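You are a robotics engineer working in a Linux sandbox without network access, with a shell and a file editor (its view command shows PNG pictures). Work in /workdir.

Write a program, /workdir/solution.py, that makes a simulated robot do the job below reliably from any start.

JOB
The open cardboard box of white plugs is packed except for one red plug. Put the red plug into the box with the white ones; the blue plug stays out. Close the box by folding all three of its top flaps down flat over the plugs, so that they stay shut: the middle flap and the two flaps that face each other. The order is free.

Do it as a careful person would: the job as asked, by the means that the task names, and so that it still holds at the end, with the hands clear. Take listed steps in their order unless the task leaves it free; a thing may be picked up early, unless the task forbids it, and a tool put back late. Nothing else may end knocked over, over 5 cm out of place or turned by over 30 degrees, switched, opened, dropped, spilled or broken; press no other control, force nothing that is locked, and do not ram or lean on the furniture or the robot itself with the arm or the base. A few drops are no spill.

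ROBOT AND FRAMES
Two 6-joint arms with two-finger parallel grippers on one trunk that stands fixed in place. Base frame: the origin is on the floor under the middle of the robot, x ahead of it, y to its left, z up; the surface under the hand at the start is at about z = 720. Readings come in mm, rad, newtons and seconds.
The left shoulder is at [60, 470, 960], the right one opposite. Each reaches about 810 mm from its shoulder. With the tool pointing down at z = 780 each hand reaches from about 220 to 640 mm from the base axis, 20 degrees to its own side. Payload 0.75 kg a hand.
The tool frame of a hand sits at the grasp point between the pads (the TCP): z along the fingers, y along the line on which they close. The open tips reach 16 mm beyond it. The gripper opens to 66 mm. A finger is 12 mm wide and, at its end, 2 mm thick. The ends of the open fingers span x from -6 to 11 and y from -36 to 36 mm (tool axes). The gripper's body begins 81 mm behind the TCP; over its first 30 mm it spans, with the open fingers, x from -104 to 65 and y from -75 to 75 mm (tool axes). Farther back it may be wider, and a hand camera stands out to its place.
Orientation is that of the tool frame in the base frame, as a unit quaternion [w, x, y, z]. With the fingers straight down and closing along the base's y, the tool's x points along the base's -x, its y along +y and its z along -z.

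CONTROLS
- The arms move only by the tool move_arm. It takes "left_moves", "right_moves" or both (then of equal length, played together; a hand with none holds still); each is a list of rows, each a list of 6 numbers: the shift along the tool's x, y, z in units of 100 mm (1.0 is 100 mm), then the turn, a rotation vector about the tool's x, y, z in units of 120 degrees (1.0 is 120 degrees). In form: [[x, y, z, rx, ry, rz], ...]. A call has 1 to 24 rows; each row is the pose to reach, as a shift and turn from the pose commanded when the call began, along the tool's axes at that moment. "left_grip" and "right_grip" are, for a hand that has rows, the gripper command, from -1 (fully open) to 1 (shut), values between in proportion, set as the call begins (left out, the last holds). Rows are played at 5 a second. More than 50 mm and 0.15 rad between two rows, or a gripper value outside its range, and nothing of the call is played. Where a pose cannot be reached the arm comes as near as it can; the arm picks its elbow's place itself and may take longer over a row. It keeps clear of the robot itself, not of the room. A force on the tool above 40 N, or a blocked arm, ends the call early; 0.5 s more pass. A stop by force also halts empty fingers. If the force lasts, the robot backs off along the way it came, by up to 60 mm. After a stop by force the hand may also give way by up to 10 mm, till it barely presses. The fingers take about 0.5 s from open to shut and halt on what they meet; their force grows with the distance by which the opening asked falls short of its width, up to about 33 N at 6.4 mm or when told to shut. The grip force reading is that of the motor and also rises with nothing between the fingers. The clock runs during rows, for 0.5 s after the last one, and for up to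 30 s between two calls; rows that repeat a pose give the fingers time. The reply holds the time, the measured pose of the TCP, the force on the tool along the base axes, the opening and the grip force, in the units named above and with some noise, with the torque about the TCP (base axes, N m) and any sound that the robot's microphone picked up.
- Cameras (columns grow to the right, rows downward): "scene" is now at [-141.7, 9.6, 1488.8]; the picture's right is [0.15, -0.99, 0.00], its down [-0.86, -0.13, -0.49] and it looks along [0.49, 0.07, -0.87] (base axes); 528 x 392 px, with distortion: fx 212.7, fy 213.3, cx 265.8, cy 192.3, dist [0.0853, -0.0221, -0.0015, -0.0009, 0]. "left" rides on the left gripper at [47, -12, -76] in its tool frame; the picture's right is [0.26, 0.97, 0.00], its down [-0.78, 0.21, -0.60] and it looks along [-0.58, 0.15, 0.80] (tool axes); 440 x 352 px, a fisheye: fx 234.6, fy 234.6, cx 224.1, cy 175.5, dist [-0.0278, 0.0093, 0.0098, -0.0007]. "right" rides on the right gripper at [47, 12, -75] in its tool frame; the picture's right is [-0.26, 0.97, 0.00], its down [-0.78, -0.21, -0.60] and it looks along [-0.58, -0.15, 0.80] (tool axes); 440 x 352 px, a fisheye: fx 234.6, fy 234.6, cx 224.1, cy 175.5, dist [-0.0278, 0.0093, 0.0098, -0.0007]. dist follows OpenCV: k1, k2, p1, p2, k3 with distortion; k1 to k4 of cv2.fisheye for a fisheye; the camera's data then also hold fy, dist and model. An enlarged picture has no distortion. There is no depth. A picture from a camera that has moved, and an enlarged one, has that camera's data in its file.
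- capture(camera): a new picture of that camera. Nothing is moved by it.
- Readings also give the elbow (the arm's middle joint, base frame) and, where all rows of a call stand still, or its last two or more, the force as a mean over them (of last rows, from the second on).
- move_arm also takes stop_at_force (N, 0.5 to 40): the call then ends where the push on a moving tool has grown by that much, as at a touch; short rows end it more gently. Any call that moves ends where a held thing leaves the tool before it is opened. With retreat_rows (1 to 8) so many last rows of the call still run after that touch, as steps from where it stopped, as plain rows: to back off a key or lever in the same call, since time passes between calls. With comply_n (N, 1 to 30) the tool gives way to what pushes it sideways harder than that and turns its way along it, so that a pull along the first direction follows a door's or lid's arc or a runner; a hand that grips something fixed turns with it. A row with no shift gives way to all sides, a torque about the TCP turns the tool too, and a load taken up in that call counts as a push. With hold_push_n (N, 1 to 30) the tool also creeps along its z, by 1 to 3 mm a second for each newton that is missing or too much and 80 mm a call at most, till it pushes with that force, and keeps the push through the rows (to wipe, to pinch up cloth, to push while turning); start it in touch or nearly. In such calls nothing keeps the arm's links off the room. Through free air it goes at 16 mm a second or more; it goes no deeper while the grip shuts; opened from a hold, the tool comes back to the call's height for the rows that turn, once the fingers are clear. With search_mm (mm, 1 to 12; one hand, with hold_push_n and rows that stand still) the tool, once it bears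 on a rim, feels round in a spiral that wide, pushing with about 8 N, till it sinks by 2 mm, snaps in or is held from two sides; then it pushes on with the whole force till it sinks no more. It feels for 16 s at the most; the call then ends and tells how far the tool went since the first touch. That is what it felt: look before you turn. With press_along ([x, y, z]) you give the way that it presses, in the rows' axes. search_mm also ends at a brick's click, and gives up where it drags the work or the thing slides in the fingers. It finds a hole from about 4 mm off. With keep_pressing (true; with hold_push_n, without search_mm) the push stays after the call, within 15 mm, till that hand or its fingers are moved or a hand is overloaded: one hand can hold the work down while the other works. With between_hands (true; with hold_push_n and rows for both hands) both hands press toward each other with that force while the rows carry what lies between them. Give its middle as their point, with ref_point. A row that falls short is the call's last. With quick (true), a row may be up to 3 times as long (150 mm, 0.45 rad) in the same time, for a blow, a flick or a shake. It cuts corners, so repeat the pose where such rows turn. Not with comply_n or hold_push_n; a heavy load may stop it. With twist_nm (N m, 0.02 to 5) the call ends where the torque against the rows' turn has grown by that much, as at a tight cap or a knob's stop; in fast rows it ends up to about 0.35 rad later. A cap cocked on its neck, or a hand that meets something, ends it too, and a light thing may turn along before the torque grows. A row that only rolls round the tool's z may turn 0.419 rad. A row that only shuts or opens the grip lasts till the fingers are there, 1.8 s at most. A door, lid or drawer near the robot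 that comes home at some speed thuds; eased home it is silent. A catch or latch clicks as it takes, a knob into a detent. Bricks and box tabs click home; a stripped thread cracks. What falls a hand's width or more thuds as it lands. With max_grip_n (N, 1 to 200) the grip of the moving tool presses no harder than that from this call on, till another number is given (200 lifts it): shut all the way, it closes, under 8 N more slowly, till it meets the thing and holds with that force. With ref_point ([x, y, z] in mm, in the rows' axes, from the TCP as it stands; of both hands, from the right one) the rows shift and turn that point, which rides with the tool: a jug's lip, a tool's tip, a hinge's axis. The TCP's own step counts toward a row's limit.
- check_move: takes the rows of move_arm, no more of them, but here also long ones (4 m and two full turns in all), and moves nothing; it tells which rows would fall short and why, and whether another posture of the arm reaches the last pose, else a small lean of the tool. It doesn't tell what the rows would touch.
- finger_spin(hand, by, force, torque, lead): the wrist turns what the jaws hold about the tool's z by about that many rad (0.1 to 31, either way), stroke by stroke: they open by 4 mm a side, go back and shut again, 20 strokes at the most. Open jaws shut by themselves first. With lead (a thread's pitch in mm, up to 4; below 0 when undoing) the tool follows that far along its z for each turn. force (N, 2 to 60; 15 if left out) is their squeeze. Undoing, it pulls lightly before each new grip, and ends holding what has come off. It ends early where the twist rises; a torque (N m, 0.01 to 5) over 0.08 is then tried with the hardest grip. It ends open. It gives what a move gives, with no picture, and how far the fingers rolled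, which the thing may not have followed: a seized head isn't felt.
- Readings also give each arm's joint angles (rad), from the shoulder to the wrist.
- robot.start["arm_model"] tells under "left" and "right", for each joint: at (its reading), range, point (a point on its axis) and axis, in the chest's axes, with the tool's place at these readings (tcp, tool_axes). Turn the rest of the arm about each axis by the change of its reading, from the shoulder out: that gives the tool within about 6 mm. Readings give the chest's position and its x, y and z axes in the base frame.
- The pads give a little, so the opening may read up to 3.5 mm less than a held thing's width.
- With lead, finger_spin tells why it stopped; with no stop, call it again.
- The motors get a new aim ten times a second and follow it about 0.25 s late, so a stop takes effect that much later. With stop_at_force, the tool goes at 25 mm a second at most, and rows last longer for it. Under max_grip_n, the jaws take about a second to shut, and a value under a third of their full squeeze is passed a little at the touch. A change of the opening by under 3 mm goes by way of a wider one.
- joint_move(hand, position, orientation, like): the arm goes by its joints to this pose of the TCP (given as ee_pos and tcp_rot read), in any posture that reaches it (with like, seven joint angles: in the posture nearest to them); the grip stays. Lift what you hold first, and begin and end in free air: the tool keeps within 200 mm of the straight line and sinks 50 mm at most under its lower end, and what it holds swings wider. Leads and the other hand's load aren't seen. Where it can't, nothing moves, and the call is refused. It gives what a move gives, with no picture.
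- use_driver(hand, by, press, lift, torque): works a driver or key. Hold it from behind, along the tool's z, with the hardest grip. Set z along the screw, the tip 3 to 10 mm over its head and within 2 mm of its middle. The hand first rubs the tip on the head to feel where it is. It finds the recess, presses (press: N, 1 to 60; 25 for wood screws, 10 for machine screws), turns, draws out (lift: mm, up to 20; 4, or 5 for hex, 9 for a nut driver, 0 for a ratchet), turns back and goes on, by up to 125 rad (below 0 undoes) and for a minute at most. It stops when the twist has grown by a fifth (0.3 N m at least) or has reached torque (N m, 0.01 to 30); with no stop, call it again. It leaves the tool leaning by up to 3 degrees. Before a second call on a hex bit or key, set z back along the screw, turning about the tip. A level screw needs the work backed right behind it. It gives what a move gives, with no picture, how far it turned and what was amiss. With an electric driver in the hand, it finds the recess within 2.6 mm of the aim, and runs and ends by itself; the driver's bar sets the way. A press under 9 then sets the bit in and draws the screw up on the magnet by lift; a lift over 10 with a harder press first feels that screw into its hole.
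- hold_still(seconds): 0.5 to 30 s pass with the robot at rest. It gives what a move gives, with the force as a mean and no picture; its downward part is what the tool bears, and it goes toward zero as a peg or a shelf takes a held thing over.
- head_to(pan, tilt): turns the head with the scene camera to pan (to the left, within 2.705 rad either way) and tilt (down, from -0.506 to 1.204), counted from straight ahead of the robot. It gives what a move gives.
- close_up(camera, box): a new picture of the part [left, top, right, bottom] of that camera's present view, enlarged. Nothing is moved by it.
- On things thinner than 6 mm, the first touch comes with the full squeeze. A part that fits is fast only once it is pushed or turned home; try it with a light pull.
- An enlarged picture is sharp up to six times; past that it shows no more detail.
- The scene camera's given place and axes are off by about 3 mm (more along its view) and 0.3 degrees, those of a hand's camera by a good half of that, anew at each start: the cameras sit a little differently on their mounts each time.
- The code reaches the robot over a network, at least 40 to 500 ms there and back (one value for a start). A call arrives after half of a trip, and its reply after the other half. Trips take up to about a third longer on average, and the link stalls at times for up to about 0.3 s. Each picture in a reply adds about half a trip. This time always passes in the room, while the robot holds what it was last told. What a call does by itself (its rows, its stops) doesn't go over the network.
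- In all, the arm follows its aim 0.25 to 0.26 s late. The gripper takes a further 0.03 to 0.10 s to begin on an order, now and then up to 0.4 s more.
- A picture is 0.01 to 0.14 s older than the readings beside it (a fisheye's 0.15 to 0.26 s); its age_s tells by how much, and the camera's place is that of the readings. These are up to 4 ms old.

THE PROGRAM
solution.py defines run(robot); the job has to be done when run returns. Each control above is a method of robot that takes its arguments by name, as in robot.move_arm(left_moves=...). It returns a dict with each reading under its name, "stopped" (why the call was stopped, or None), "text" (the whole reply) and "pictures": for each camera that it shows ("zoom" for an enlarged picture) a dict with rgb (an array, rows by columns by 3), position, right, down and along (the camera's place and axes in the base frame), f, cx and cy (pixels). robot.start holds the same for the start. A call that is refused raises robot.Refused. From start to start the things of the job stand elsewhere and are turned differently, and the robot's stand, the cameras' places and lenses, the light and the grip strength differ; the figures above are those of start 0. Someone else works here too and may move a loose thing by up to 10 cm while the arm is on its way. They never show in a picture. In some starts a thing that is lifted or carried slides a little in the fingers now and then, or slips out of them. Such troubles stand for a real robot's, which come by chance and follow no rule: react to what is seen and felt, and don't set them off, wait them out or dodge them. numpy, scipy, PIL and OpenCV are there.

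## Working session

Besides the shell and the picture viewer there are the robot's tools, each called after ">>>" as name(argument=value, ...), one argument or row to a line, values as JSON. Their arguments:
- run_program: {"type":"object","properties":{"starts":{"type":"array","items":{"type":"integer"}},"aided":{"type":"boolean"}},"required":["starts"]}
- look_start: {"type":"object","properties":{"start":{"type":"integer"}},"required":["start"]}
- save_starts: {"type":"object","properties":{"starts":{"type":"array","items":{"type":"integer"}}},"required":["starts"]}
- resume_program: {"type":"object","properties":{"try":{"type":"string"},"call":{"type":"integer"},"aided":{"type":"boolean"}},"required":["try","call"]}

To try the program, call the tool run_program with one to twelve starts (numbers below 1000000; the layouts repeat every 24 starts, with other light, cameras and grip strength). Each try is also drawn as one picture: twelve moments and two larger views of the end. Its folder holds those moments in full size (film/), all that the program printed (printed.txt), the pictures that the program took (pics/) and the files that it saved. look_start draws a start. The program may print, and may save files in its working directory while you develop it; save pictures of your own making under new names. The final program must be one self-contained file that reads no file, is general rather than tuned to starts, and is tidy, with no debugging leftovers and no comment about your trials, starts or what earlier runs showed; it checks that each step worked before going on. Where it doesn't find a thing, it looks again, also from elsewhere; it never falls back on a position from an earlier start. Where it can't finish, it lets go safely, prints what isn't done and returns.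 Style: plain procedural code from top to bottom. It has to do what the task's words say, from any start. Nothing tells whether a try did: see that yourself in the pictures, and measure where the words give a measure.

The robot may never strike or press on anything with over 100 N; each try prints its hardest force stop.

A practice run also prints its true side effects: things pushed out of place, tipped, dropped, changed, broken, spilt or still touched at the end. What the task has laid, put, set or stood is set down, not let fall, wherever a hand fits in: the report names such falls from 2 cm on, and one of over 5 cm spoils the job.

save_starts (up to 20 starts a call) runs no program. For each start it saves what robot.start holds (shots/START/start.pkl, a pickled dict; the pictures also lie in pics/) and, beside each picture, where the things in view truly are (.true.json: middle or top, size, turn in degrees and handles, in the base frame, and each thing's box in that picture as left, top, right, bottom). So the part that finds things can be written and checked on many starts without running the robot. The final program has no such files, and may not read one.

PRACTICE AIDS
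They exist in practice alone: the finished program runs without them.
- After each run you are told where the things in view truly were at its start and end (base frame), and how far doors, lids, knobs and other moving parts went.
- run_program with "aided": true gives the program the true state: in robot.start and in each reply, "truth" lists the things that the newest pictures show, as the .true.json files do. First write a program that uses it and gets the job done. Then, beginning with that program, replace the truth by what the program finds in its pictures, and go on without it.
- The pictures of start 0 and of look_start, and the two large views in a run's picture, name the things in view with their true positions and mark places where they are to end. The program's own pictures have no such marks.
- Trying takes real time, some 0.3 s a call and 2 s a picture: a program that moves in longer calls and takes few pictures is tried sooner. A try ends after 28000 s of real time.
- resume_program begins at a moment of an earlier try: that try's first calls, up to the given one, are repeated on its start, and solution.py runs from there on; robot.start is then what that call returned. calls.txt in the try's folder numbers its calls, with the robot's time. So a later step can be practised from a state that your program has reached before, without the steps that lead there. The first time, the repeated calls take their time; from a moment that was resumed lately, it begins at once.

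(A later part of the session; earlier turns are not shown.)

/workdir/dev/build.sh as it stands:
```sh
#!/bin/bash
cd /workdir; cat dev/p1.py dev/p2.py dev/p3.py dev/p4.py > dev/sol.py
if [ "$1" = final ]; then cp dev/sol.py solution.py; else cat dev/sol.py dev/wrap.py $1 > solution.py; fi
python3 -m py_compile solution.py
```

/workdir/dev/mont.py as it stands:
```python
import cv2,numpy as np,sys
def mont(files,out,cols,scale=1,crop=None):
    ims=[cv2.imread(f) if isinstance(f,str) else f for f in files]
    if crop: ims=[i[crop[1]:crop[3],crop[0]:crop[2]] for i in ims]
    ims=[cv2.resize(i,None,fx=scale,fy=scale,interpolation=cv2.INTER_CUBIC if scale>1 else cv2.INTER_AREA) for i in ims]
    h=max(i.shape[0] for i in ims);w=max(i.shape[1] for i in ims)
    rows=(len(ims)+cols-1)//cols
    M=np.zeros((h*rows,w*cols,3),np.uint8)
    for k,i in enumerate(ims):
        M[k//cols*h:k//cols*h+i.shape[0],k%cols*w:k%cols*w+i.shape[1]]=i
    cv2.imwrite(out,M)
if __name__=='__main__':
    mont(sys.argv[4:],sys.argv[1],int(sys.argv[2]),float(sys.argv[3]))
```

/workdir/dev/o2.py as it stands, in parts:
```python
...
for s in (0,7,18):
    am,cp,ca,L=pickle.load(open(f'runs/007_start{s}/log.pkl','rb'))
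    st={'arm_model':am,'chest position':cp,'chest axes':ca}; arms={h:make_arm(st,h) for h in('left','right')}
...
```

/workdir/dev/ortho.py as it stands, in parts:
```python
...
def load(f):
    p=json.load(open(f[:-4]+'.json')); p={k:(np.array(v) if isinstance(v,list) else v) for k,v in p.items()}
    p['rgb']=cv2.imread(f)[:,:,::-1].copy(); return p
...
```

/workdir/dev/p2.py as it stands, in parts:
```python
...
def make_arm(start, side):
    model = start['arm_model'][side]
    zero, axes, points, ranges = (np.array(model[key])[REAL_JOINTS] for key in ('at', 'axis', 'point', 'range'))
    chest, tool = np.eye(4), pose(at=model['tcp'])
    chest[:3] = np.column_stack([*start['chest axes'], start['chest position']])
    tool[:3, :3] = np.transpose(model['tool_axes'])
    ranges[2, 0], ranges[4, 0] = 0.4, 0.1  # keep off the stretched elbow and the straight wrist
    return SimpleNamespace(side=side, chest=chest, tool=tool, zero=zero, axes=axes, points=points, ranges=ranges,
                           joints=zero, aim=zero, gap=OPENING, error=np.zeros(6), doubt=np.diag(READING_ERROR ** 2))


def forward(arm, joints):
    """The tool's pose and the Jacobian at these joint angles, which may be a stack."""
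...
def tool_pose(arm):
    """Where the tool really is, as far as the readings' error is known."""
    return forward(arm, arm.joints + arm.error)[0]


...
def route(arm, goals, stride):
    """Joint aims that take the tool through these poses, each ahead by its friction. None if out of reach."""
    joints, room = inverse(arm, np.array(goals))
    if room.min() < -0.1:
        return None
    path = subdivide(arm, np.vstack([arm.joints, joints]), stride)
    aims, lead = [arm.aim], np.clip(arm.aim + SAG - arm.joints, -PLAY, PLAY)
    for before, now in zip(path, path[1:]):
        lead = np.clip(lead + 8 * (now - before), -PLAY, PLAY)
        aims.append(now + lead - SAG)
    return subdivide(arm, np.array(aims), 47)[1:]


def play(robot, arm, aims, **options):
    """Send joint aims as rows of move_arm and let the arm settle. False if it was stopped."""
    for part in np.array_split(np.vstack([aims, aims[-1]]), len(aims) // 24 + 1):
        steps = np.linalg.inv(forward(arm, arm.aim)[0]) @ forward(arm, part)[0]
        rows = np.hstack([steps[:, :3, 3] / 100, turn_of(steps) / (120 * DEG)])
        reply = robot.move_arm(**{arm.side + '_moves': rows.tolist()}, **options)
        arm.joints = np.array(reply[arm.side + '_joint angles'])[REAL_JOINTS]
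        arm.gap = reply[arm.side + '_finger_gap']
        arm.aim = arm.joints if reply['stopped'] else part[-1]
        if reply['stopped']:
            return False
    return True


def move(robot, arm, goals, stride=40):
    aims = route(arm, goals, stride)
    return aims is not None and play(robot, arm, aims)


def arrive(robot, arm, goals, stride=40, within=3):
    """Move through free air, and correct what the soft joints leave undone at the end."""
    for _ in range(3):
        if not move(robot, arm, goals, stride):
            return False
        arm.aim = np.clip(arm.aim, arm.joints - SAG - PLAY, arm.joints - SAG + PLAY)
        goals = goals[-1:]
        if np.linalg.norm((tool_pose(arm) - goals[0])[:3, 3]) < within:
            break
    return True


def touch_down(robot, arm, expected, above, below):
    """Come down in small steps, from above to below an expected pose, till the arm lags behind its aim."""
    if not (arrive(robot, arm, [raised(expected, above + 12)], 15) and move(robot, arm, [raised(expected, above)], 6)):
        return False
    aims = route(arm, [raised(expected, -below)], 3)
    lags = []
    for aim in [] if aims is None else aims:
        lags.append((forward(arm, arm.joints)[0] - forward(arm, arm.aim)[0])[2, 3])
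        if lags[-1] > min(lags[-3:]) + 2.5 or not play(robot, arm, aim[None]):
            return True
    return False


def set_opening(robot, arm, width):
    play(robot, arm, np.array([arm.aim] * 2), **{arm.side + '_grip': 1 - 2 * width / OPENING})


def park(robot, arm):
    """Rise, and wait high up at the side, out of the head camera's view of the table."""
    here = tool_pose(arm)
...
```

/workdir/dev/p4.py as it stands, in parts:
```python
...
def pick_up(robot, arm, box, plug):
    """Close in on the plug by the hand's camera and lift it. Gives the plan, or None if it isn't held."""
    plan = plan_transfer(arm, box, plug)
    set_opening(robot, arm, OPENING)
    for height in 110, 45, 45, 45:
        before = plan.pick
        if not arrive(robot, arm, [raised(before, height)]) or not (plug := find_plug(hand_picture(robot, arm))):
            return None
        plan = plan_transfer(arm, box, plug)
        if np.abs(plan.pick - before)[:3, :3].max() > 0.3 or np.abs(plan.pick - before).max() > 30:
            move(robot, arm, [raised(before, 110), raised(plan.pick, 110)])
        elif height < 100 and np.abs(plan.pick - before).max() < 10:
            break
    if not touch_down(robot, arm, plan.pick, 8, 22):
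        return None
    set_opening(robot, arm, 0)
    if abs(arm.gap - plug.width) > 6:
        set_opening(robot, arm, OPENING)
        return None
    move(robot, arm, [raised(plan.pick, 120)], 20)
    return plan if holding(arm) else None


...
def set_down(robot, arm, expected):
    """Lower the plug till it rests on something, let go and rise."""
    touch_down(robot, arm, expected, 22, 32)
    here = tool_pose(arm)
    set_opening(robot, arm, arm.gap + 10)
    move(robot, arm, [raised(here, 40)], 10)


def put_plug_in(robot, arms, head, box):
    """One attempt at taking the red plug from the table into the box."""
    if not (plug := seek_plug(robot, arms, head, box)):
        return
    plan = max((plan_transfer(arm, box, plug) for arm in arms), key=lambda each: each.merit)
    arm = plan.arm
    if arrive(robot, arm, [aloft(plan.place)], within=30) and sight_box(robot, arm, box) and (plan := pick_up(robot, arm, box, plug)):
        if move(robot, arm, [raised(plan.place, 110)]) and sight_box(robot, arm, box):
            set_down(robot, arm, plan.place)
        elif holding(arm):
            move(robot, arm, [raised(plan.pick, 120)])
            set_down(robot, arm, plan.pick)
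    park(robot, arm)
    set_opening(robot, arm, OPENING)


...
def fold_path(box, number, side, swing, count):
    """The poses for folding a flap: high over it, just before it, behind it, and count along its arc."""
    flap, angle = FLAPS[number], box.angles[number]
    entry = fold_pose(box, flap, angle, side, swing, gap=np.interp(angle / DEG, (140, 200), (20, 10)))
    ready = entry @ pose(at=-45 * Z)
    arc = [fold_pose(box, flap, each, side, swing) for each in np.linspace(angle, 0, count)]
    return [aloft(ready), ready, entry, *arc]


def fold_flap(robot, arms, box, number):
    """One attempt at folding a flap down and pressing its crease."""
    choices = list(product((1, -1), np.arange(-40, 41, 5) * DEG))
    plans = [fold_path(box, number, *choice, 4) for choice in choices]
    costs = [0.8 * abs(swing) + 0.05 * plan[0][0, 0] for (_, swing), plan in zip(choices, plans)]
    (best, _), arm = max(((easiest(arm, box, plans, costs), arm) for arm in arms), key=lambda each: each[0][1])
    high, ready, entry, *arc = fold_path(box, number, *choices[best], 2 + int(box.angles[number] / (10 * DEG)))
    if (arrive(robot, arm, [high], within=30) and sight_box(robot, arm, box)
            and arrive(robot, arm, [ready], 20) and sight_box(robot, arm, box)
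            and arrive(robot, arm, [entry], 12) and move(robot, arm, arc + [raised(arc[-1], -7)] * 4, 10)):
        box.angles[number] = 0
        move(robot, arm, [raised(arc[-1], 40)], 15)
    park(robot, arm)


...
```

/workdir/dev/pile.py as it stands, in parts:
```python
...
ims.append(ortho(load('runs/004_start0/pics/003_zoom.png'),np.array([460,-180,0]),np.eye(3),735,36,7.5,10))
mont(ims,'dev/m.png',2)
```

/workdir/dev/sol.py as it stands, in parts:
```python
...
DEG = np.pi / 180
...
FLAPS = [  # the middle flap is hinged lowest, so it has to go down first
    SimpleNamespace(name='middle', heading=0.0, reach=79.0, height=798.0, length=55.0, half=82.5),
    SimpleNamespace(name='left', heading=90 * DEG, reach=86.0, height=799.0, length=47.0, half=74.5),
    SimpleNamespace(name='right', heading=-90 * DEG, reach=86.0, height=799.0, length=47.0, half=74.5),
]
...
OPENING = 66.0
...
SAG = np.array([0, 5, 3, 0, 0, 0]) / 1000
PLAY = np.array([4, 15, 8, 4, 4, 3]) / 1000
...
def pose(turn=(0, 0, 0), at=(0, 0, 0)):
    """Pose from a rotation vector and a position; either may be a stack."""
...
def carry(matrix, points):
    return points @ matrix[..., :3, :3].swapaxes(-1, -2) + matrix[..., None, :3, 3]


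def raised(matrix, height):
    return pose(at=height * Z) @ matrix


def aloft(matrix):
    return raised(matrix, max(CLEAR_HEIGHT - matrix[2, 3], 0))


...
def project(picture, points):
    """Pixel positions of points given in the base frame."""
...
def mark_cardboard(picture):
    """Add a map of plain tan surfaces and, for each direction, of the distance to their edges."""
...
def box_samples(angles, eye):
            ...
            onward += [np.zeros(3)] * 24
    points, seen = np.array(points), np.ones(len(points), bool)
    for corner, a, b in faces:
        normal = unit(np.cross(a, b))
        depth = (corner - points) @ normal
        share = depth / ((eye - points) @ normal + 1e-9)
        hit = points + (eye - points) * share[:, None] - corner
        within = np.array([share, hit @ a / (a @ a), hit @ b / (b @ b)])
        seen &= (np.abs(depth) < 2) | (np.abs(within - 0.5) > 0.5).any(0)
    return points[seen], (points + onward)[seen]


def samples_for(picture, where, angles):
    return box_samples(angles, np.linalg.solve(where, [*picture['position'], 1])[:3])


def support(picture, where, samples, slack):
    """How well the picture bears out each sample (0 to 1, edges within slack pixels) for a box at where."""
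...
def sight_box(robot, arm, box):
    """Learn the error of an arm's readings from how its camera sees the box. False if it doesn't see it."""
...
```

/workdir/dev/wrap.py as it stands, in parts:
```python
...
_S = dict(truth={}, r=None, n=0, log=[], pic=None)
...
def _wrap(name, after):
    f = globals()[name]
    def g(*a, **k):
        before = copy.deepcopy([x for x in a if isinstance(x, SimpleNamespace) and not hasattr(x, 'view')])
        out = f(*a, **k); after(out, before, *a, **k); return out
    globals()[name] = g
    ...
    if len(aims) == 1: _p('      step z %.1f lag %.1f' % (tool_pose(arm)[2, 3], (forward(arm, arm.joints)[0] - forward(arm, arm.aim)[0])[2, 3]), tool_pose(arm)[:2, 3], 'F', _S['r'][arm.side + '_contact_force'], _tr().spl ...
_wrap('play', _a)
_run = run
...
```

```bash
cd /workdir; cut -c1-220 runs/009_start0/trace.txt
```

```text
[1 t2]    move left True to [ 330.  310. 1040.] miss [-1.1  0.4  2.3] [-0.6  0.1 -0.1] F [12.3, -8.4, 6.7] gap 66.1 
[2 t5]    move right True to [ 330. -320. 1040.] miss [ 0.1 -2.6  2. ] [ 0.6 -0.1 -0.1] F [13.4, 8.3, 5.5] gap 66.1 
[6 t6] LOOK True match 0.61 [346.2  59.7] -19.2 [103. 201. 212.] TRUE box [348.0, 59.0] -19 flaps [100.0, 204.3, 212.3] red [460.0, -180.0, 727.0] y-90.0 t90
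[6 t6] INBOX False
[7 t6] PLUG [ 465.3 -180.   727.5] -3 h 15.0 match 0.80  [460.0, -180.0, 727.0] y-90.0 t90
[8 t16]    move right True to [359.   58.9 915. ] miss [ 0.6  0.2 -1.7] [-0.4 -0.3 -0.1] F [-11.9, -29.5, -4.0] gap 66.1 
[9 t16] SIGHT right True [50. 50. 50. 50.] err [ 1.2 -0.2 -0.1 -4.  -1.2 -2.6] tip moved [2.3 5.7 7.9] total [2.3 5.7 7.9]
[10 t20]    grip 66 gap 66.1  [460.0, -180.0, 727.0] y-90.0 t90
[11 t23]    move right True to [ 462.1 -179.8  849.9] miss [ 1.3  0.2 -3.5] [ 0.2 -0.1 -0.2] F [13.6, 13.3, -4.4] gap 66.1 
[12 t24]       step z 848.9 lag -9.5 [ 462.1 -179.9] F [10.3, 8.2, -6.9]  [460.0, -180.0, 727.0] y-90.0 t90
[12 t24]    move right True to [ 462.1 -179.8  849.9] miss [-0.  -0.1 -1. ] [ 0.1 -0.  -0. ] F [10.3, 8.2, -6.9] gap 66.1 
[13 t24] PLUG [ 467.5 -179.9  727.5] 0 h 15.0 match 0.89  [460.0, -180.0, 727.0] y-90.0 t90
[14 t27]    move right True to [ 464.4 -179.9  784.9] miss [1.9 1.4 7.7] [ 0.3 -0.4  0.1] F [3.5, 3.2, 5.5] gap 66.1 
[15 t28]       step z 782.6 lag 3.7 [ 464.3 -180.4] F [2.0, 1.1, 5.2]  [460.0, -180.0, 727.0] y-90.0 t90
[15 t28]    move right True to [ 464.4 -179.9  784.9] miss [-0.1 -0.5 -2.2] [-0.1  0.1 -0.3] F [2.0, 1.1, 5.2] gap 66.1 
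[16 t28] PLUG [ 468.2 -182.3  727.5] 0 h 15.0 match 0.88  [460.0, -180.0, 727.0] y-90.0 t90
[17 t31]    move right True to [ 465.1 -182.3  759.9] miss [ 1.5 -0.6 -0.9] [ 0.2 -0.  -0. ] F [3.6, 4.8, 5.5] gap 66.1 TRUE box [348.0, 59.0] -19 flaps [100.0, 204.3, 212.3] red [460.0, -180.0, 727.0] y-90.0 t90
[18 t32]    move right True to [ 465.1 -182.3  747.9] miss [-0.7 -2.  -3.8] [-0.2  0.2 -0.2] F [-0.3, -1.4, 5.2] gap 66.1 TRUE box [348.0, 59.0] -19 flaps [100.0, 204.3, 212.3] red [460.0, -180.0, 727.0] y-90.0 t90
[19 t34]       step z 741.8 lag 2.5 [ 464.8 -183.4] F [-14.9, -12.6, 12.0]  [460.0, -180.0, 727.0] y-90.0 t90
[20 t35]       step z 742.0 lag 5.6 [ 466.  -182.8] F [-18.6, -15.0, 15.9]  [460.0, -180.0, 727.0] y-90.0 t90
[21 t36]    grip 0 gap 27.2  [462.0, -175.0, 728.0] y-88.0 t90
[22 t39]    move right True to [ 465.1 -182.3  859.9] miss [-0.5 -3.1 -7.3] [-0.5  0.6 -0.4] F [-3.5, -1.2, -9.8] gap 27.2 
[23 t41]    move right True to [359.   58.9 875.9] miss [ 0.8  0.9 -7.1] [-0.5 -0.1 -0.3] F [-12.9, -28.6, -1.4] gap 27.2 
[24 t41] SIGHT right True [31. 31. 31. 31.] err [ 1.3  0.1 -0.5 -4.4 -1.1 -2.6] tip moved [ 0.   0.8 -0.6] total [2.6 6.9 6.2]
[25 t45]    move right True to [359.   58.9 799.9] miss [ 3.4 -2.2 -6.2] [-0.9 -0.4 -0.2] F [2.5, 7.4, 4.2] gap 27.2 TRUE box [348.0, 59.0] -19 flaps [58.1, 204.3, 212.3] red [358.0, 58.0, 783.0] y-79.0 t91
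[26 t46]       step z 788.3 lag -21.9 [358.   56.9] F [6.8, 13.0, -3.9]  [354.0, 57.0, 778.0] y-78.0 t91
[26 t46]    move right True to [359.   58.9 799.9] miss [ -1.   -2.  -11.6] [-0.8  0.1  0.1] F [6.8, 13.0, -3.9] gap 27.2 TRUE box [348.0, 59.0] -19 flaps [58.1, 204.3, 212.3] red [354.0, 57.0, 778.0] y-78.0 t91
[27 t48]       step z 792.4 lag -22.6 [359.4  56.2] F [-3.2, -4.3, -9.0]  [355.0, 57.0, 781.0] y-79.0 t92
[27 t48]    move right True to [359.   58.9 799.9] miss [ 0.4 -2.7 -7.5] [-0.5  0.5 -0.2] F [-3.2, -4.3, -9.0] gap 27.2 TRUE box [348.0, 59.0] -19 flaps [58.1, 204.3, 212.3] red [355.0, 57.0, 781.0] y-79.0 t92
[28 t49]       step z 787.1 lag 6.5 [358.3  57.4] F [3.2, 6.6, 0.8]  [354.0, 58.0, 776.0] y-79.0 t91
[28 t49]    move right True to [359.   58.9 787.9] miss [-0.7 -1.5 -0.8] [ 0.2  0.1 -0.1] F [3.2, 6.6, 0.8] gap 27.2 TRUE box [348.0, 59.0] -19 flaps [58.1, 204.3, 212.3] red [354.0, 58.0, 776.0] y-79.0 t91
[29 t50]       step z 787.4 lag 5.4 [358.7  59.1] F [-3.2, -6.3, 1.2]  [354.0, 60.0, 776.0] y-79.0 t91
[30 t51]       step z 787.6 lag 8.5 [358.1  60.2] F [-5.9, -12.1, 2.9]  [354.0, 61.0, 776.0] y-79.0 t91
[31 t53]    grip 37 gap 37.0  [357.0, 64.0, 762.0] y-79.0 t96
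[32 t55]    move right True to [358.1  60.2 827.6] miss [-1.9 -0.8 -1.2] [0.2 0.4 0. ] F [0.4, -0.4, -8.6] gap 37.0 TRUE box [348.0, 59.0] -19 flaps [58.1, 204.3, 212.3] red [357.0, 64.0, 762.0] y-79.0 t96
[33 t57]    move right True to [356.3  59.4 915. ] miss [-1.1 -0.6 -0.6] [ 0.2 -0.  -0. ] F [5.1, 8.8, -5.1] gap 37.0 
[34 t60]    move right True to [ 330. -320. 1040.] miss [-2.  -5.3  0.3] [ 1.6 -0.3 -0. ] F [13.1, 7.6, 3.8] gap 37.0 
[35 t62]    grip 66 gap 66.1  [357.0, 64.0, 762.0] y-79.0 t96
[36 t62] LOOK True match 0.51 [345.1  59.9] -19.1 [ 15. 201. 212.] TRUE box [348.0, 59.0] -19 flaps [58.1, 204.3, 212.3] red [357.0, 64.0, 762.0] y-79.0 t96
[36 t62] INBOX True
[37 t68]    move left True to [377.8  56.8 915. ] miss [ 1.9 -1.2 -0.1] [-0.3  0.   0.1] F [-22.8, 24.4, -5.3] gap 66.1 
[38 t68] SIGHT left False [18. 19. 19. 19.] err [0. 0. 0. 0. 0. 0.] tip moved [0. 0. 0.] total [0. 0. 0.]
[39 t74]    move left True to [ 330.  310. 1040.] miss [-0.6 -0.6  2. ] [-0.5 -0.4  0.2] F [11.8, -8.6, 5.5] gap 66.1 
[40 t74] LOOK True match 0.51 [345.   59.9] -19.1 [ 15. 201. 212.] TRUE box [348.0, 59.0] -19 flaps [58.1, 204.3, 212.3] red [357.0, 64.0, 762.0] y-79.0 t96
[41 t79]    move left True to [376.1  51.8 915. ] miss [ 0.5  1.2 -0.3] [-0.1 -0.1 -0.2] F [-22.5, 26.8, -6.2] gap 66.1 
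[42 t79] SIGHT left False [21. 21. 21. 24.] err [0. 0. 0. 0. 0. 0.] tip moved [0. 0. 0.] total [0. 0. 0.]
[43 t85]    move left True to [ 330.  310. 1040.] miss [-0.8 -1.1  1.7] [-0.2 -0.3  0.4] F [12.6, -8.1, 7.6] gap 66.1 
[44 t85] LOOK True match 0.50 [345.2  59.9] -19.1 [ 38. 201. 212.] TRUE box [348.0, 59.0] -19 flaps [58.1, 204.3, 212.3] red [357.0, 64.0, 762.0] y-79.0 t96
[45 t90]    move left True to [392.9  57.1 915. ] miss [-0.8 -2.2 -2.5] [ 0.3 -0.1 -0.3] F [-22.6, 24.6, -4.5] gap 66.1 
[46 t90] SIGHT left True [29. 29. 30. 29.] err [ 1.7 -0.5 -0.1 -3.8  1.3  1.4] tip moved [-5.5  1.6  2.8] total [-5.5  1.6  2.8]
[47 t94]       step z 907.2 lag -1.2 [392.5  55. ] F [11.0, -10.9, 5.6]  [357.0, 64.0, 762.0] y-79.0 t96
[47 t94]    move left True to [392.9  57.1 905.9] miss [-0.5 -2.2  1.2] [-0.  -0.1 -0.1] F [11.0, -10.9, 5.6] gap 66.1 
[48 t94] SIGHT left True [31. 31. 31. 31.] err [ 1.5 -0.3 -0.5 -3.6  1.4  1.6] tip moved [1.5 0.2 0. ] total [-4.7  1.8  1.9]
[49 t98]    move left True to [377.4  54.2 863.8] miss [ -2.8   3.3 -12.1] [ 0.7  1.1 -0.4] F [22.3, -22.1, -3.2] gap 66.1 TRUE box [348.0, 59.0] -19 flaps [46.3, 204.3, 212.3] red [357.0, 64.0, 762.0] y-79.0 t96
[50 t99]    move left True to [377.4  54.2 863.8] miss [-1.7  1.7 -4.7] [ 0.6  0.2 -0.3] F [-2.7, 3.6, -8.3] gap 66.1 TRUE box [348.0, 59.0] -19 flaps [46.3, 204.4, 212.3] red [357.0, 64.0, 762.0] y-79.0 t96
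[51 t100]       step z 864.8 lag -12.8 [377.9  54.1] F [-3.7, 2.4, -8.9]  [357.0, 64.0, 762.0] y-79.0 t96
[51 t100]    move left True to [377.4  54.2 863.8] miss [ 0.4 -0.2  1. ] [-0.  -0.2  0. ] F [-3.7, 2.4, -8.9] gap 66.1 TRUE box [348.0, 59.0] -19 flaps [46.3, 204.4, 212.3] red [357.0, 64.0, 762.0] y-79.0 t96
[52 t104]    move left True to [357.6  61.1 815.8] miss [-0.2 -3.2 11.3] [-1.1 -0.8 -0.2] F [5.1, -2.2, 10.0] gap 65.5 TRUE box [348.0, 59.0] -19 flaps [-0.0, 204.4, 212.3] red [357.0, 64.0, 762.0] y-79.0 t96
[53 t105]    move left True to [357.6  61.1 862.8] miss [ 1.2 -0.9  1.7] [-0.1 -0.5  0.2] F [-4.5, 3.6, -8.1] gap 66.1 TRUE box [348.0, 59.0] -19 flaps [-0.0, 204.4, 212.3] red [357.0, 64.0, 762.0] y-79.0 t96
[54 t107]    move left True to [358.8  60.3 915. ] miss [ 2.6 -0.   2.4] [-0.1 -0.3  0.4] F [1.3, -2.5, -7.2] gap 66.1 
[55 t111]    move left True to [ 330.  310. 1040.] miss [-2.9  1.7  5.9] [-0.9 -0.9  0.3] F [12.1, -7.6, 5.1] gap 66.1 
[56 t111] LOOK True match 0.59 [345.4  59.7] -19.0 [  0. 201. 212.] TRUE box [348.0, 59.0] -19 flaps [-0.0, 204.4, 212.3] red [357.0, 64.0, 762.0] y-79.0 t96
[57 t116]    move left True to [395.4 197.4 915. ] miss [-0.3  0.7  6.1] [-0.6 -0.4 -0. ] F [0.8, -0.9, 5.8] gap 66.1 
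[58 t116] SIGHT left True [61. 61. 61. 61.] err [ 0.5  0.5 -0.7 -2.3  1.5  2.1] tip moved [ 6.4  2.9 -1.3] total [-6.1  0.6 -3.2]
[59 t120]    move left True to [395.4 197.4 826.1] miss [ 0.2 -0.3  1.4] [-0.3 -0.1  0.4] F [2.6, 1.3, 4.6] gap 66.1 
[60 t120] SIGHT left True [48. 48. 48. 48.] err [ 0.5  0.6 -1.  -2.   1.5  2.6] tip moved [ 1.4 -1.   0.1] total [-5.3 -1.5 -1.9]
[61 t124]    move left True to [384.2 164.8 797.2] miss [ 0.1  0.2 -0.7] [-0.1 -0.2  0.2] F [-11.1, 7.1, 6.2] gap 66.1 TRUE box [348.0, 59.0] -19 flaps [-0.0, 204.4, 212.3] red [357.0, 64.0, 762.0] y-79.0 t96
[63 t132]    move left True to [356.4  84.  817.4] miss [ 3.  -1.4  8.4] [-0.6 -0.7  0.2] F [1.4, 0.5, 16.0] gap 65.8 TRUE box [348.0, 58.0] -19 flaps [-0.0, -0.0, 212.4] red [358.0, 64.0, 762.0] y-79.0 t96
[64 t134]    move left True to [356.4  84.  864.4] miss [ 1.7  1.3 -4.6] [ 0.5 -0.1  0.1] F [-2.2, 1.6, -8.5] gap 66.1 TRUE box [348.0, 58.0] -19 flaps [-0.0, -0.0, 212.4] red [358.0, 64.0, 762.0] y-79.0 t96
[65 t136]    move left True to [358.2  85.2 915. ] miss [ 1.4 -0.  -4.3] [ 0.2 -0.2  0.3] F [-1.3, 0.7, -9.8] gap 66.1 
[66 t138]    move left True to [ 330.  310. 1040.] miss [2.2 0.5 2.4] [-0.4 -0.6  0.4] F [11.3, -8.1, 3.1] gap 66.1 
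[67 t138] LOOK True match 0.49 [345.7  59.6] -19.3 [  0.   1. 210.] TRUE box [348.0, 58.0] -19 flaps [-0.0, -0.0, 212.4] red [358.0, 64.0, 762.0] y-79.0 t96
[68 t144]    move right True to [305.8 -77.9 915. ] miss [-2.6 -1.5  5.1] [ 0.3 -0.2 -0.2] F [2.6, 0.4, 5.6] gap 66.1 
[69 t144] SIGHT right True [61. 60. 60. 61.] err [ 2.1  1.  -1.1 -4.7 -0.2 -2.1] tip moved [-5.9  6.  -2.9] total [-12.4   9.5  -5.7]
[70 t149]    move right True to [305.8 -77.9 819.2] miss [-2.9 -2.3 -3. ] [-0.7  0.4  0. ] F [1.8, 3.2, 6.4] gap 66.1 
[71 t150]       step z 817.5 lag -0.9 [304.7 -79.7] F [-8.3, -6.2, 7.3]  [358.0, 64.0, 762.0] y-79.0 t96
[71 t150]    move right True to [305.8 -77.9 819.2] miss [-1.1 -1.8 -1.7] [-0.1 -0.   0.1] F [-8.3, -6.2, 7.3] gap 66.1 
[72 t150] SIGHT right True [37. 37. 37. 37.] err [ 2.2  0.8 -1.4 -4.8 -0.7 -1.8] tip moved [0.7 1.4 1.5] total [-16.5  13.2  -4.3]
[73 t154]    move right True to [313.5 -44.2 790.4] miss [-0.2  0.6 -0.5] [ 0.1  0.1 -0.2] F [-6.4, -10.0, 6.4] gap 66.1 TRUE box [348.0, 58.0] -19 flaps [-0.0, -0.0, 212.4] red [358.0, 64.0, 762.0] y-79.0 t96
[75 t163]    move right True to [340.6  33.4 817.1] miss [1.  1.8 8.8] [ 0.6 -0.3 -0.2] F [-0.4, -3.9, 16.0] gap 66.1 TRUE box [348.0, 59.0] -19 flaps [-0.0, -0.0, -0.0] red [358.0, 64.0, 762.0] y-79.0 t96
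[76 t165]    move right True to [340.6  33.4 864.1] miss [-1.5 -1.3 -8.9] [-0.7  0.2 -0. ] F [-1.5, -2.2, -9.4] gap 66.1 TRUE box [349.0, 59.0] -19 flaps [-0.0, -0.0, -0.0] red [358.0, 65.0, 762.0] y-79.0 t96
[77 t167]    move right True to [339.2  32.1 915. ] miss [-0.7 -2.1 -9.3] [-1.1  0.5  0.1] F [-1.8, -2.4, -8.2] gap 66.1 
[78 t170]    move right True to [ 330. -320. 1040.] miss [-2.1 -0.1  1.3] [ 0.3  0.  -0.1] F [12.9, 7.1, 4.1] gap 66.1 
[79 t170] LOOK True match 0.44 [346.   60.7] -19.2 [0. 2. 0.] TRUE box [349.0, 59.0] -19 flaps [-0.0, -0.0, -0.0] red [358.0, 65.0, 762.0] y-79.0 t96
Done: the red plug is in the box and all three flaps lie flat.
```

View /workdir/runs/009_start0/film.png

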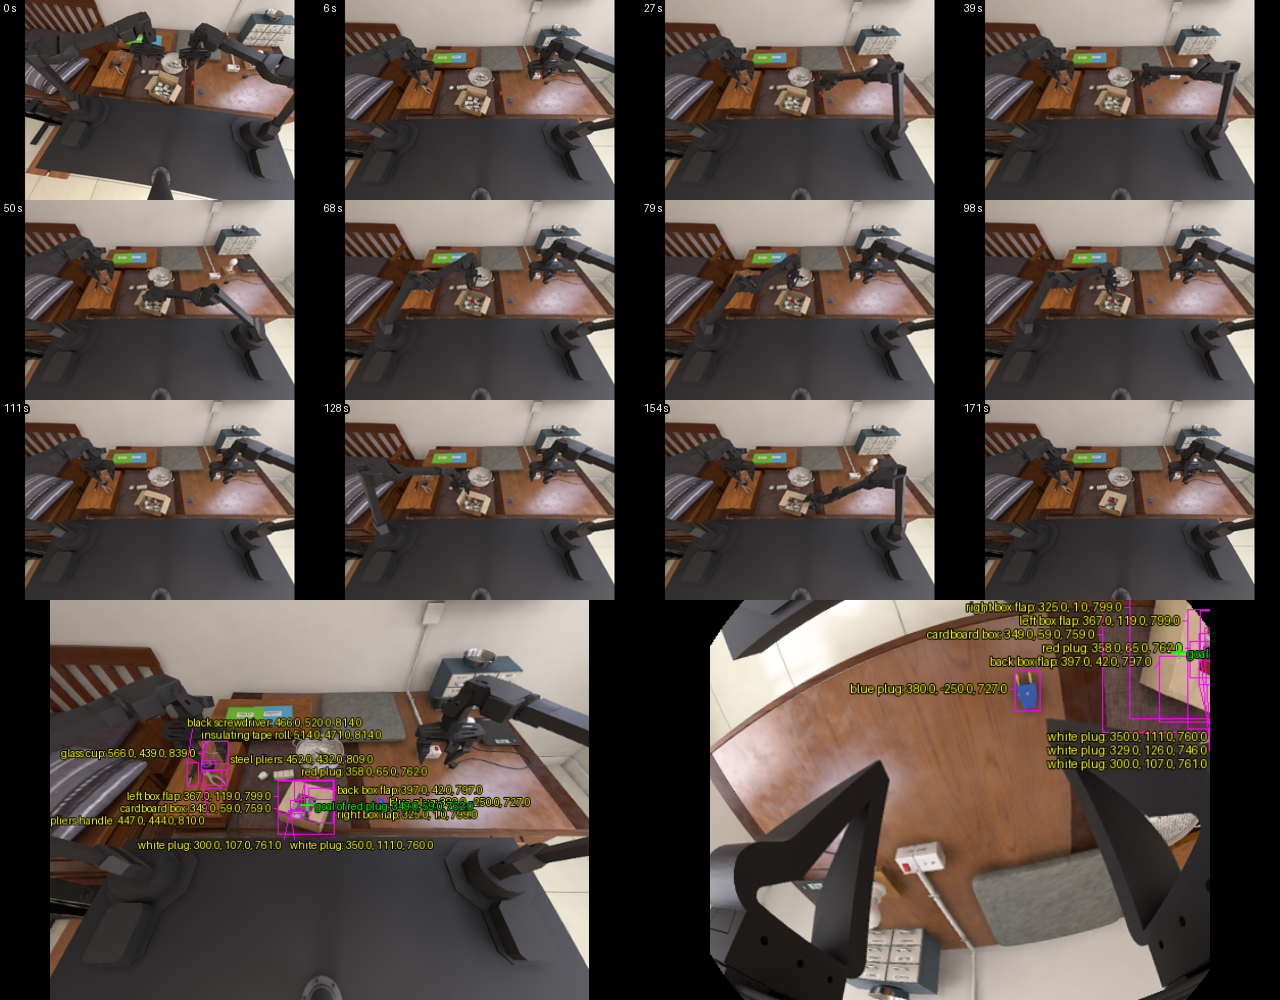

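```bash
cd /workdir; python3 - <<'E'
s=open('dev/p2.py').read()
s=s.replace('''    aims, lead = [arm.aim], np.clip(arm.aim + SAG - arm.joints, -PLAY, PLAY)
    for before, now in zip(path, path[1:]):
        lead = np.clip(lead + 8 * (now - before), -PLAY, PLAY)
''','''    aims, lead = [arm.aim], np.clip(arm.aim + SAG - arm.joints, -2.5 * PLAY, 2.5 * PLAY)
    for before, now in zip(path, path[1:]):
        lead = np.clip(lead + 8 * (now - before), np.minimum(lead, -PLAY), np.maximum(lead, PLAY))
''')
s=s.replace("arm.aim = np.clip(arm.aim, arm.joints - SAG - PLAY, arm.joints - SAG + PLAY)","arm.aim = np.clip(arm.aim, arm.joints - SAG - 2.5 * PLAY, arm.joints - SAG + 2.5 * PLAY)")
s=s.replace("        arm.gap = reply[arm.side + '_finger_gap']\n","        arm.gap, arm.push = reply[arm.side + '_finger_gap'], reply[arm.side + '_contact_force'][2]\n")
s=s.replace("gap=OPENING, error","gap=OPENING, push=0.0,\n                           error")
a=s.index('def touch_down(');b=s.index('def set_opening(')
s=s[:a]+'''def touch_down(robot, arm, expected, above, below):
    """Come down in small steps, from above to below an expected pose, till something bears the hand.

    The upward force that is read on the way down is the joints' friction; a touch adds to it.
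    """
    if not move(robot, arm, [raised(expected, above + 15), raised(expected, above)], 8):
        return False
    friction, height = arm.push, tool_pose(arm)[2, 3]
    aims = route(arm, [raised(expected, -below)], 3)
    for aim in [] if aims is None else aims:
        before = arm.aim
        if not play(robot, arm, aim[None]):
            return True
        if arm.push > friction + 3.5:
            return play(robot, arm, before[None])
    return False


'''.replace("friction, height = arm.push, tool_pose(arm)[2, 3]","friction = arm.push")+s[b:]
open('dev/p2.py','w').write(s)
s=open('dev/p4.py').read()
s=s.replace("move(robot, arm, [raised(plan.pick, 120)], 20)","move(robot, arm, [raised(plan.pick, 60), aloft(plan.pick)], 25)")
s=s.replace("if move(robot, arm, [raised(plan.place, 110)]) and","if arrive(robot, arm, [aloft(plan.place)], within=30) and").replace("move(robot, arm, [raised(plan.pick, 120)])","move(robot, arm, [aloft(plan.pick)])")
s=s.replace("    touch_down(robot, arm, expected, 22, 32)","    arrive(robot, arm, [raised(expected, 70)], 25)\n    touch_down(robot, arm, expected, 22, 32)")
s=s.replace("touch_down(robot, arm, plan.pick, 8, 22)","touch_down(robot, arm, plan.pick, 12, 22)")
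s=s.replace("flap, angle = FLAPS[number], box.angles[number]\n    entry","flap, angle = FLAPS[number], max(box.angles[number], 100 * DEG)\n    entry")
s=s.replace("2 + int(box.angles[number] / (10 * DEG))","max(12, int(box.angles[number] / (9 * DEG)))")
open('dev/p4.py','w').write(s)
s=open('dev/wrap.py').read()
s=s.replace("_wrap('play', _a)","""    _S['log'].append(dict(kind='play', n=_S['n'], before=before[0], arm=copy.deepcopy(arm), aims=aims, F=_S['r'][arm.side + '_contact_force'], M=_S['r'][arm.side + '_torque']))
_wrap('play', _a)""")
open('dev/wrap.py','w').write(s)
E
dev/build.sh
cat > dev/o3.py <<'E'
import sys,pickle
sys.path.insert(0,'dev')
from sol import *
from mont import mont
def draw(pic,where,angles,scale=1):
    im=cv2.resize(pic['rgb'][:,:,::-1],None,fx=scale,fy=scale,interpolation=cv2.INTER_CUBIC)
    p,o=samples_for(pic,where,angles);p=p[(p!=o).any(1)]
    for u in (project(pic,carry(where,p))+.5)*scale-.5:
        if np.abs(u).max()<5000: cv2.circle(im,tuple((u*16).astype(int)),18,(255,0,0),-1,cv2.LINE_AA,4)
    return im
def show(e):
    if e['kind']=='look': im=draw(e['pic'],e['box'].pose,e['box'].angles)
    elif e['kind']=='sight':
        arm=e['arm'];box=e['before'][1]
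        im=draw(e['pic'],forward(arm,arm.joints)[0]@np.linalg.inv(tool_pose(arm))@box.pose,box.angles)
    else: im=e['pic']['rgb'][:,:,::-1].copy()
    cv2.putText(im,'%s %d'%(e['kind'],e['n']),(5,20),0,.6,(0,255,255),2);return im
if __name__=='__main__':
    L=pickle.load(open(sys.argv[1]+'/log.pkl','rb'));ns=list(map(int,sys.argv[2:]))
    mont([show(e) for e in L if e['kind']!='play' and(not ns or e['n'] in ns)],'dev/m.png',3)
E
python3 dev/o3.py runs/009_start0 9 24 36 46 58 60 69 72 79
```

```text
(no output)
```

View /workdir/dev/m.png

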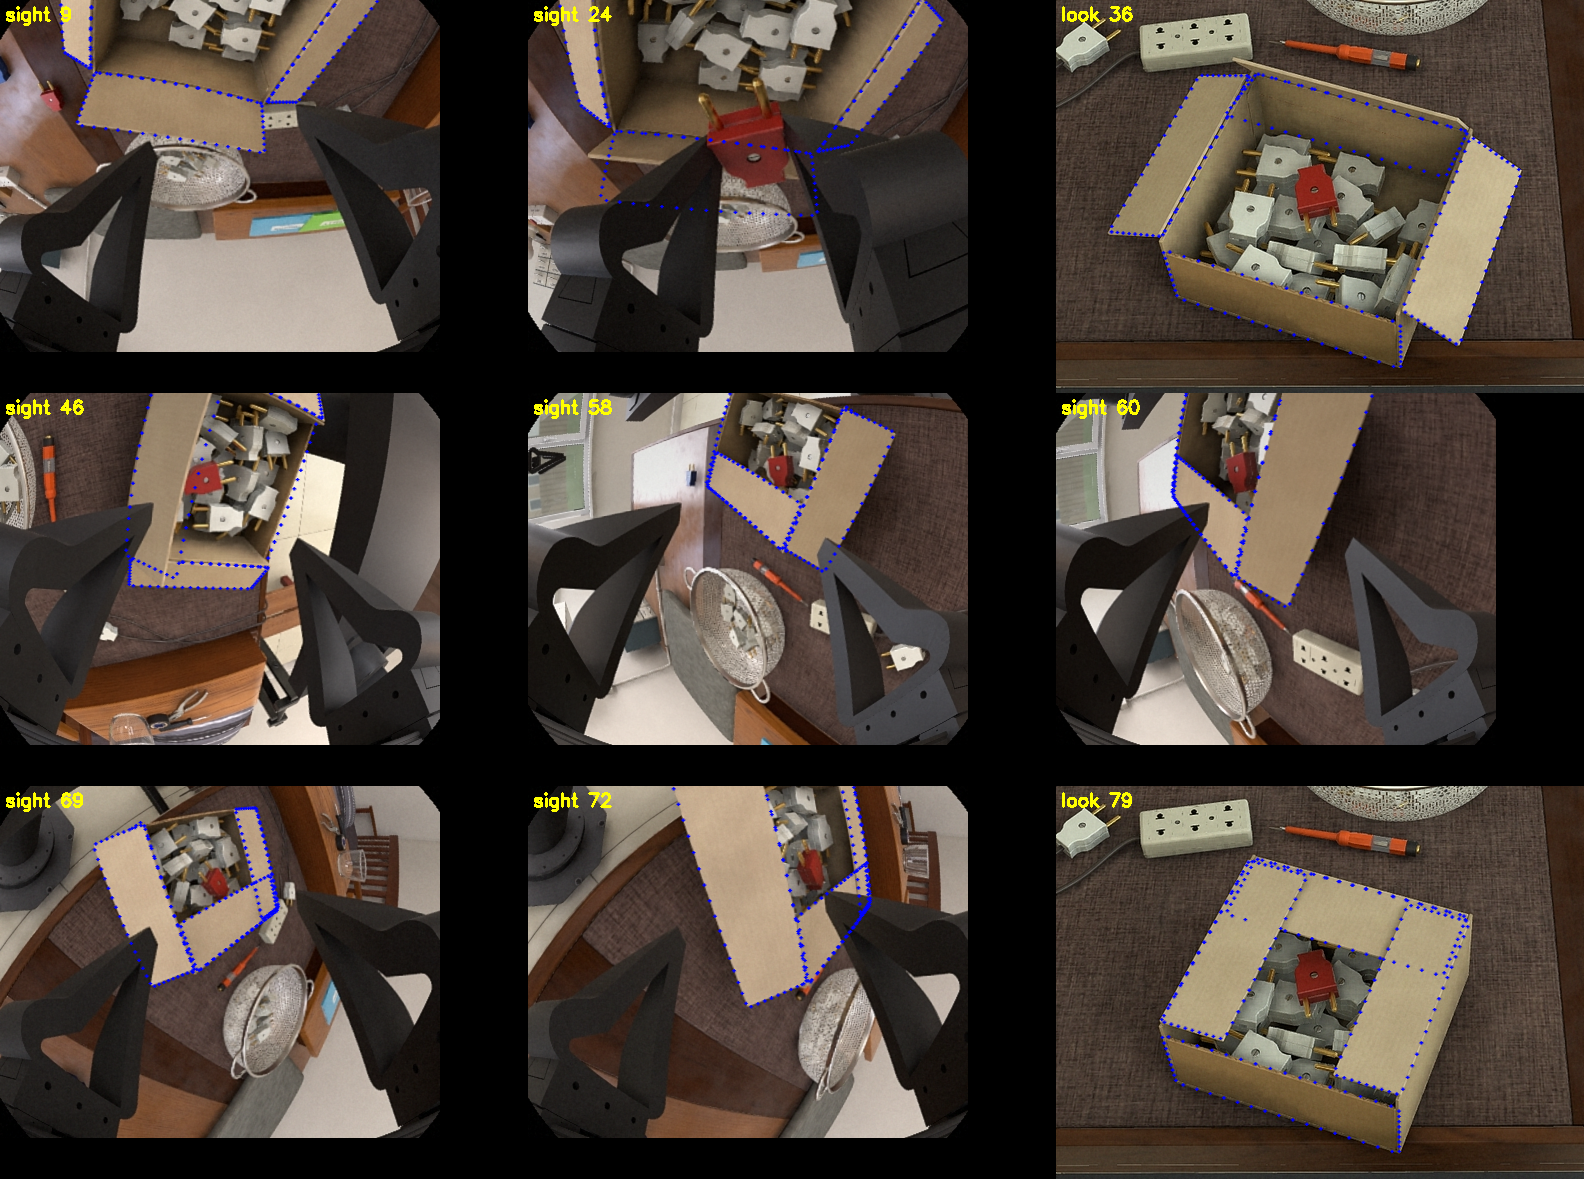

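```bash
cd /workdir; python3 - <<'E'
s=open('dev/p3.py').read()
s=s.replace("seen &= (np.abs(depth) < 2)","seen &= (np.abs(depth) < 0.7)")
open('dev/p3.py','w').write(s)
s=open('dev/p4.py').read()
s=s.replace("if arrive(robot, arm, [aloft(plan.place)], within=30) and sight_box(robot, arm, box) and (plan","viewpoint = aloft(plan.place @ pose(at=60 * X))\n    if arrive(robot, arm, [viewpoint], within=30) and sight_box(robot, arm, box) and (plan")
s=s.replace("if arrive(robot, arm, [aloft(plan.place)], within=30) and sight_box(robot, arm, box):","if arrive(robot, arm, [aloft(plan.place @ pose(at=30 * X))], within=30) and sight_box(robot, arm, box):")
open('dev/p4.py','w').write(s)
E
dev/build.sh
cat > dev/o4.py <<'E'
import sys,pickle
sys.path.insert(0,'dev')
from sol import *
np.set_printoptions(precision=1,suppress=True,linewidth=250)
L=pickle.load(open('runs/009_start0/log.pkl','rb'))
for e in L:
    if e['kind']!='look':continue
    pic=e['pic'];mark_cardboard(pic);w=e['box'].pose
    tr=np.array([e['truth'][n+' box flap']['now'] for n in('back','left','right')])
    print(e['n'],tr)
    for i in range(3):
        if i and e['n'] not in(6,79):continue
        o=[]
        for a in np.arange(0,231,4):
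            g=tr.copy();g[i]=a;s=samples_for(pic,w,g*DEG);ed=(s[0]!=s[1]).any(1);su=support(pic,w,s,2)
            o.append((su[ed]-.5).sum()+(su[~ed]*1.5-.85).sum())
        o=np.array(o);print('  ',i,np.arange(0,231,4)[o.argmax()],(o-o.max()).round().astype(int))
E
python3 dev/o4.py
```

```text
6 [100.  204.3 212.3]
   0 100 [-28 -27 -26 -20 -24 -23 -20 -19 -24 -20 -23 -28 -21 -22 -22 -22 -25 -25 -26 -24 -22 -22 -20 -14  -8   0   0 -13 -18 -20 -21 -23 -26 -31 -32 -32 -33 -33 -31 -27 -25 -25 -25 -23 -14 -13 -16 -25 -26 -26 -26 -26 -25 -26 -25 -25 -27 -22]
   1 200 [-30 -29 -31 -37 -40 -38 -36 -34 -34 -33 -31 -24 -19 -23 -27 -17 -18 -18 -18 -18 -30 -25 -28 -27 -26 -27 -24 -15 -23 -25 -30 -32 -32 -33 -33 -32 -32 -34 -33 -33 -33 -33 -33 -33 -33 -33 -32 -32 -22 -16   0  -6 -13 -17 -24 -23 -23 -24]
   2 212 [-51 -51 -52 -53 -57 -57 -58 -57 -56 -57 -57 -56 -57 -58 -58 -56 -57 -59 -59 -57 -54 -53 -53 -24 -23 -23 -23 -23 -39 -35 -31 -30 -30 -31 -31 -30 -30 -30 -29 -25 -18 -19 -23 -26 -27 -27 -28 -28 -25 -23 -22 -17  -8   0  -7 -17 -22 -24]
36 [ 58.1 204.3 212.3]
   0 28 [-12  -9  -9  -6  -9  -7  -5   0  -5  -7  -2  -6  -3  -4  -4  -4 -46 -46 -46 -44 -46 -47 -47 -48 -48 -47 -46 -45 -44 -43 -43 -43 -44 -44 -45 -45 -44 -44 -44 -44 -43 -44 -45 -45 -46 -46 -46 -46 -46 -47 -47 -46 -46 -45 -43 -45 -45  -4]
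40 [ 58.1 204.3 212.3]
   0 40 [-12  -8  -8  -5  -5  -3  -1   0  -1  -6   0  -5  -2  -3  -3  -3 -46 -44 -45 -44 -45 -46 -46 -47 -47 -46 -45 -44 -42 -41 -42 -44 -44 -44 -43 -43 -43 -43 -43 -43 -44 -44 -44 -44 -45 -45 -44 -45 -45 -44 -45 -45 -45 -44 -41 -44 -43  -3]
44 [ 58.1 204.3 212.3]
   0 40 [-15 -12 -11  -7  -9  -7  -6  -3  -4  -6   0  -8  -4  -5  -5  -5 -47 -47 -46 -47 -48 -48 -48 -48 -48 -47 -45 -44 -42 -41 -42 -44 -44 -45 -45 -45 -44 -44 -44 -44 -43 -42 -45 -45 -46 -46 -47 -47 -47 -47 -47 -47 -47 -46 -45 -47 -44  -5]
56 [ -0.  204.4 212.3]
   0 0 [  0  -9 -15 -17 -22 -25 -26 -27 -29 -32 -32 -32 -20 -20 -20 -20 -59 -57 -58 -56 -58 -59 -60 -61 -60 -61 -61 -60 -58 -58 -58 -57 -55 -56 -57 -58 -59 -58 -58 -58 -59 -60 -60 -61 -61 -62 -61 -59 -59 -58 -58 -58 -58 -57 -54 -58 -61 -20]
67 [ -0.   -0.  212.4]
   0 0 [  0 -13 -19 -19 -22 -23 -27 -27 -29 -31 -30 -30 -17 -13 -13 -13 -54 -50 -51 -51 -53 -54 -54 -54 -54 -55 -53 -51 -51 -51 -52 -51 -51 -51 -51 -51 -51 -50 -51 -51 -51 -51 -52 -53 -54 -54 -53 -53 -53 -53 -53 -53 -53 -54 -50 -51 -55 -13]
79 [-0. -0. -0.]
   0 0 [  0 -18 -22 -22 -24 -24 -29 -29 -29 -29 -27 -29 -13  -6  -6  -6 -44 -42 -41 -43 -44 -45 -46 -46 -46 -46 -47 -46 -44 -42 -43 -44 -44 -43 -44 -44 -45 -44 -44 -44 -44 -43 -45 -45 -47 -47 -45 -45 -44 -43 -44 -45 -44 -43 -42 -45 -48  -6]
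   1 0 [  0  -4 -14 -21 -25 -26 -26 -26 -28 -29 -29 -30 -30 -34 -39 -22 -27 -27 -27 -27 -67 -70 -71 -70 -69 -70 -69 -67 -67 -66 -68 -68 -67 -68 -68 -68 -69 -70 -70 -69 -69 -69 -70 -71 -71 -71 -71 -71 -70 -71 -71 -71 -71 -71 -71 -71 -71 -71]
   2 0 [  0  -3  -9 -10 -18 -18 -16 -13 -15 -21 -28 -30 -31 -32 -32 -30 -31 -32 -31 -31 -30 -31 -31 -26 -26 -29 -29 -29 -37 -32 -44 -46 -48 -50 -51 -52 -50 -51 -52 -50 -52 -55 -57 -55 -54 -54 -53 -55 -54 -53 -56 -58 -58 -57 -55 -55 -55 -55]
```

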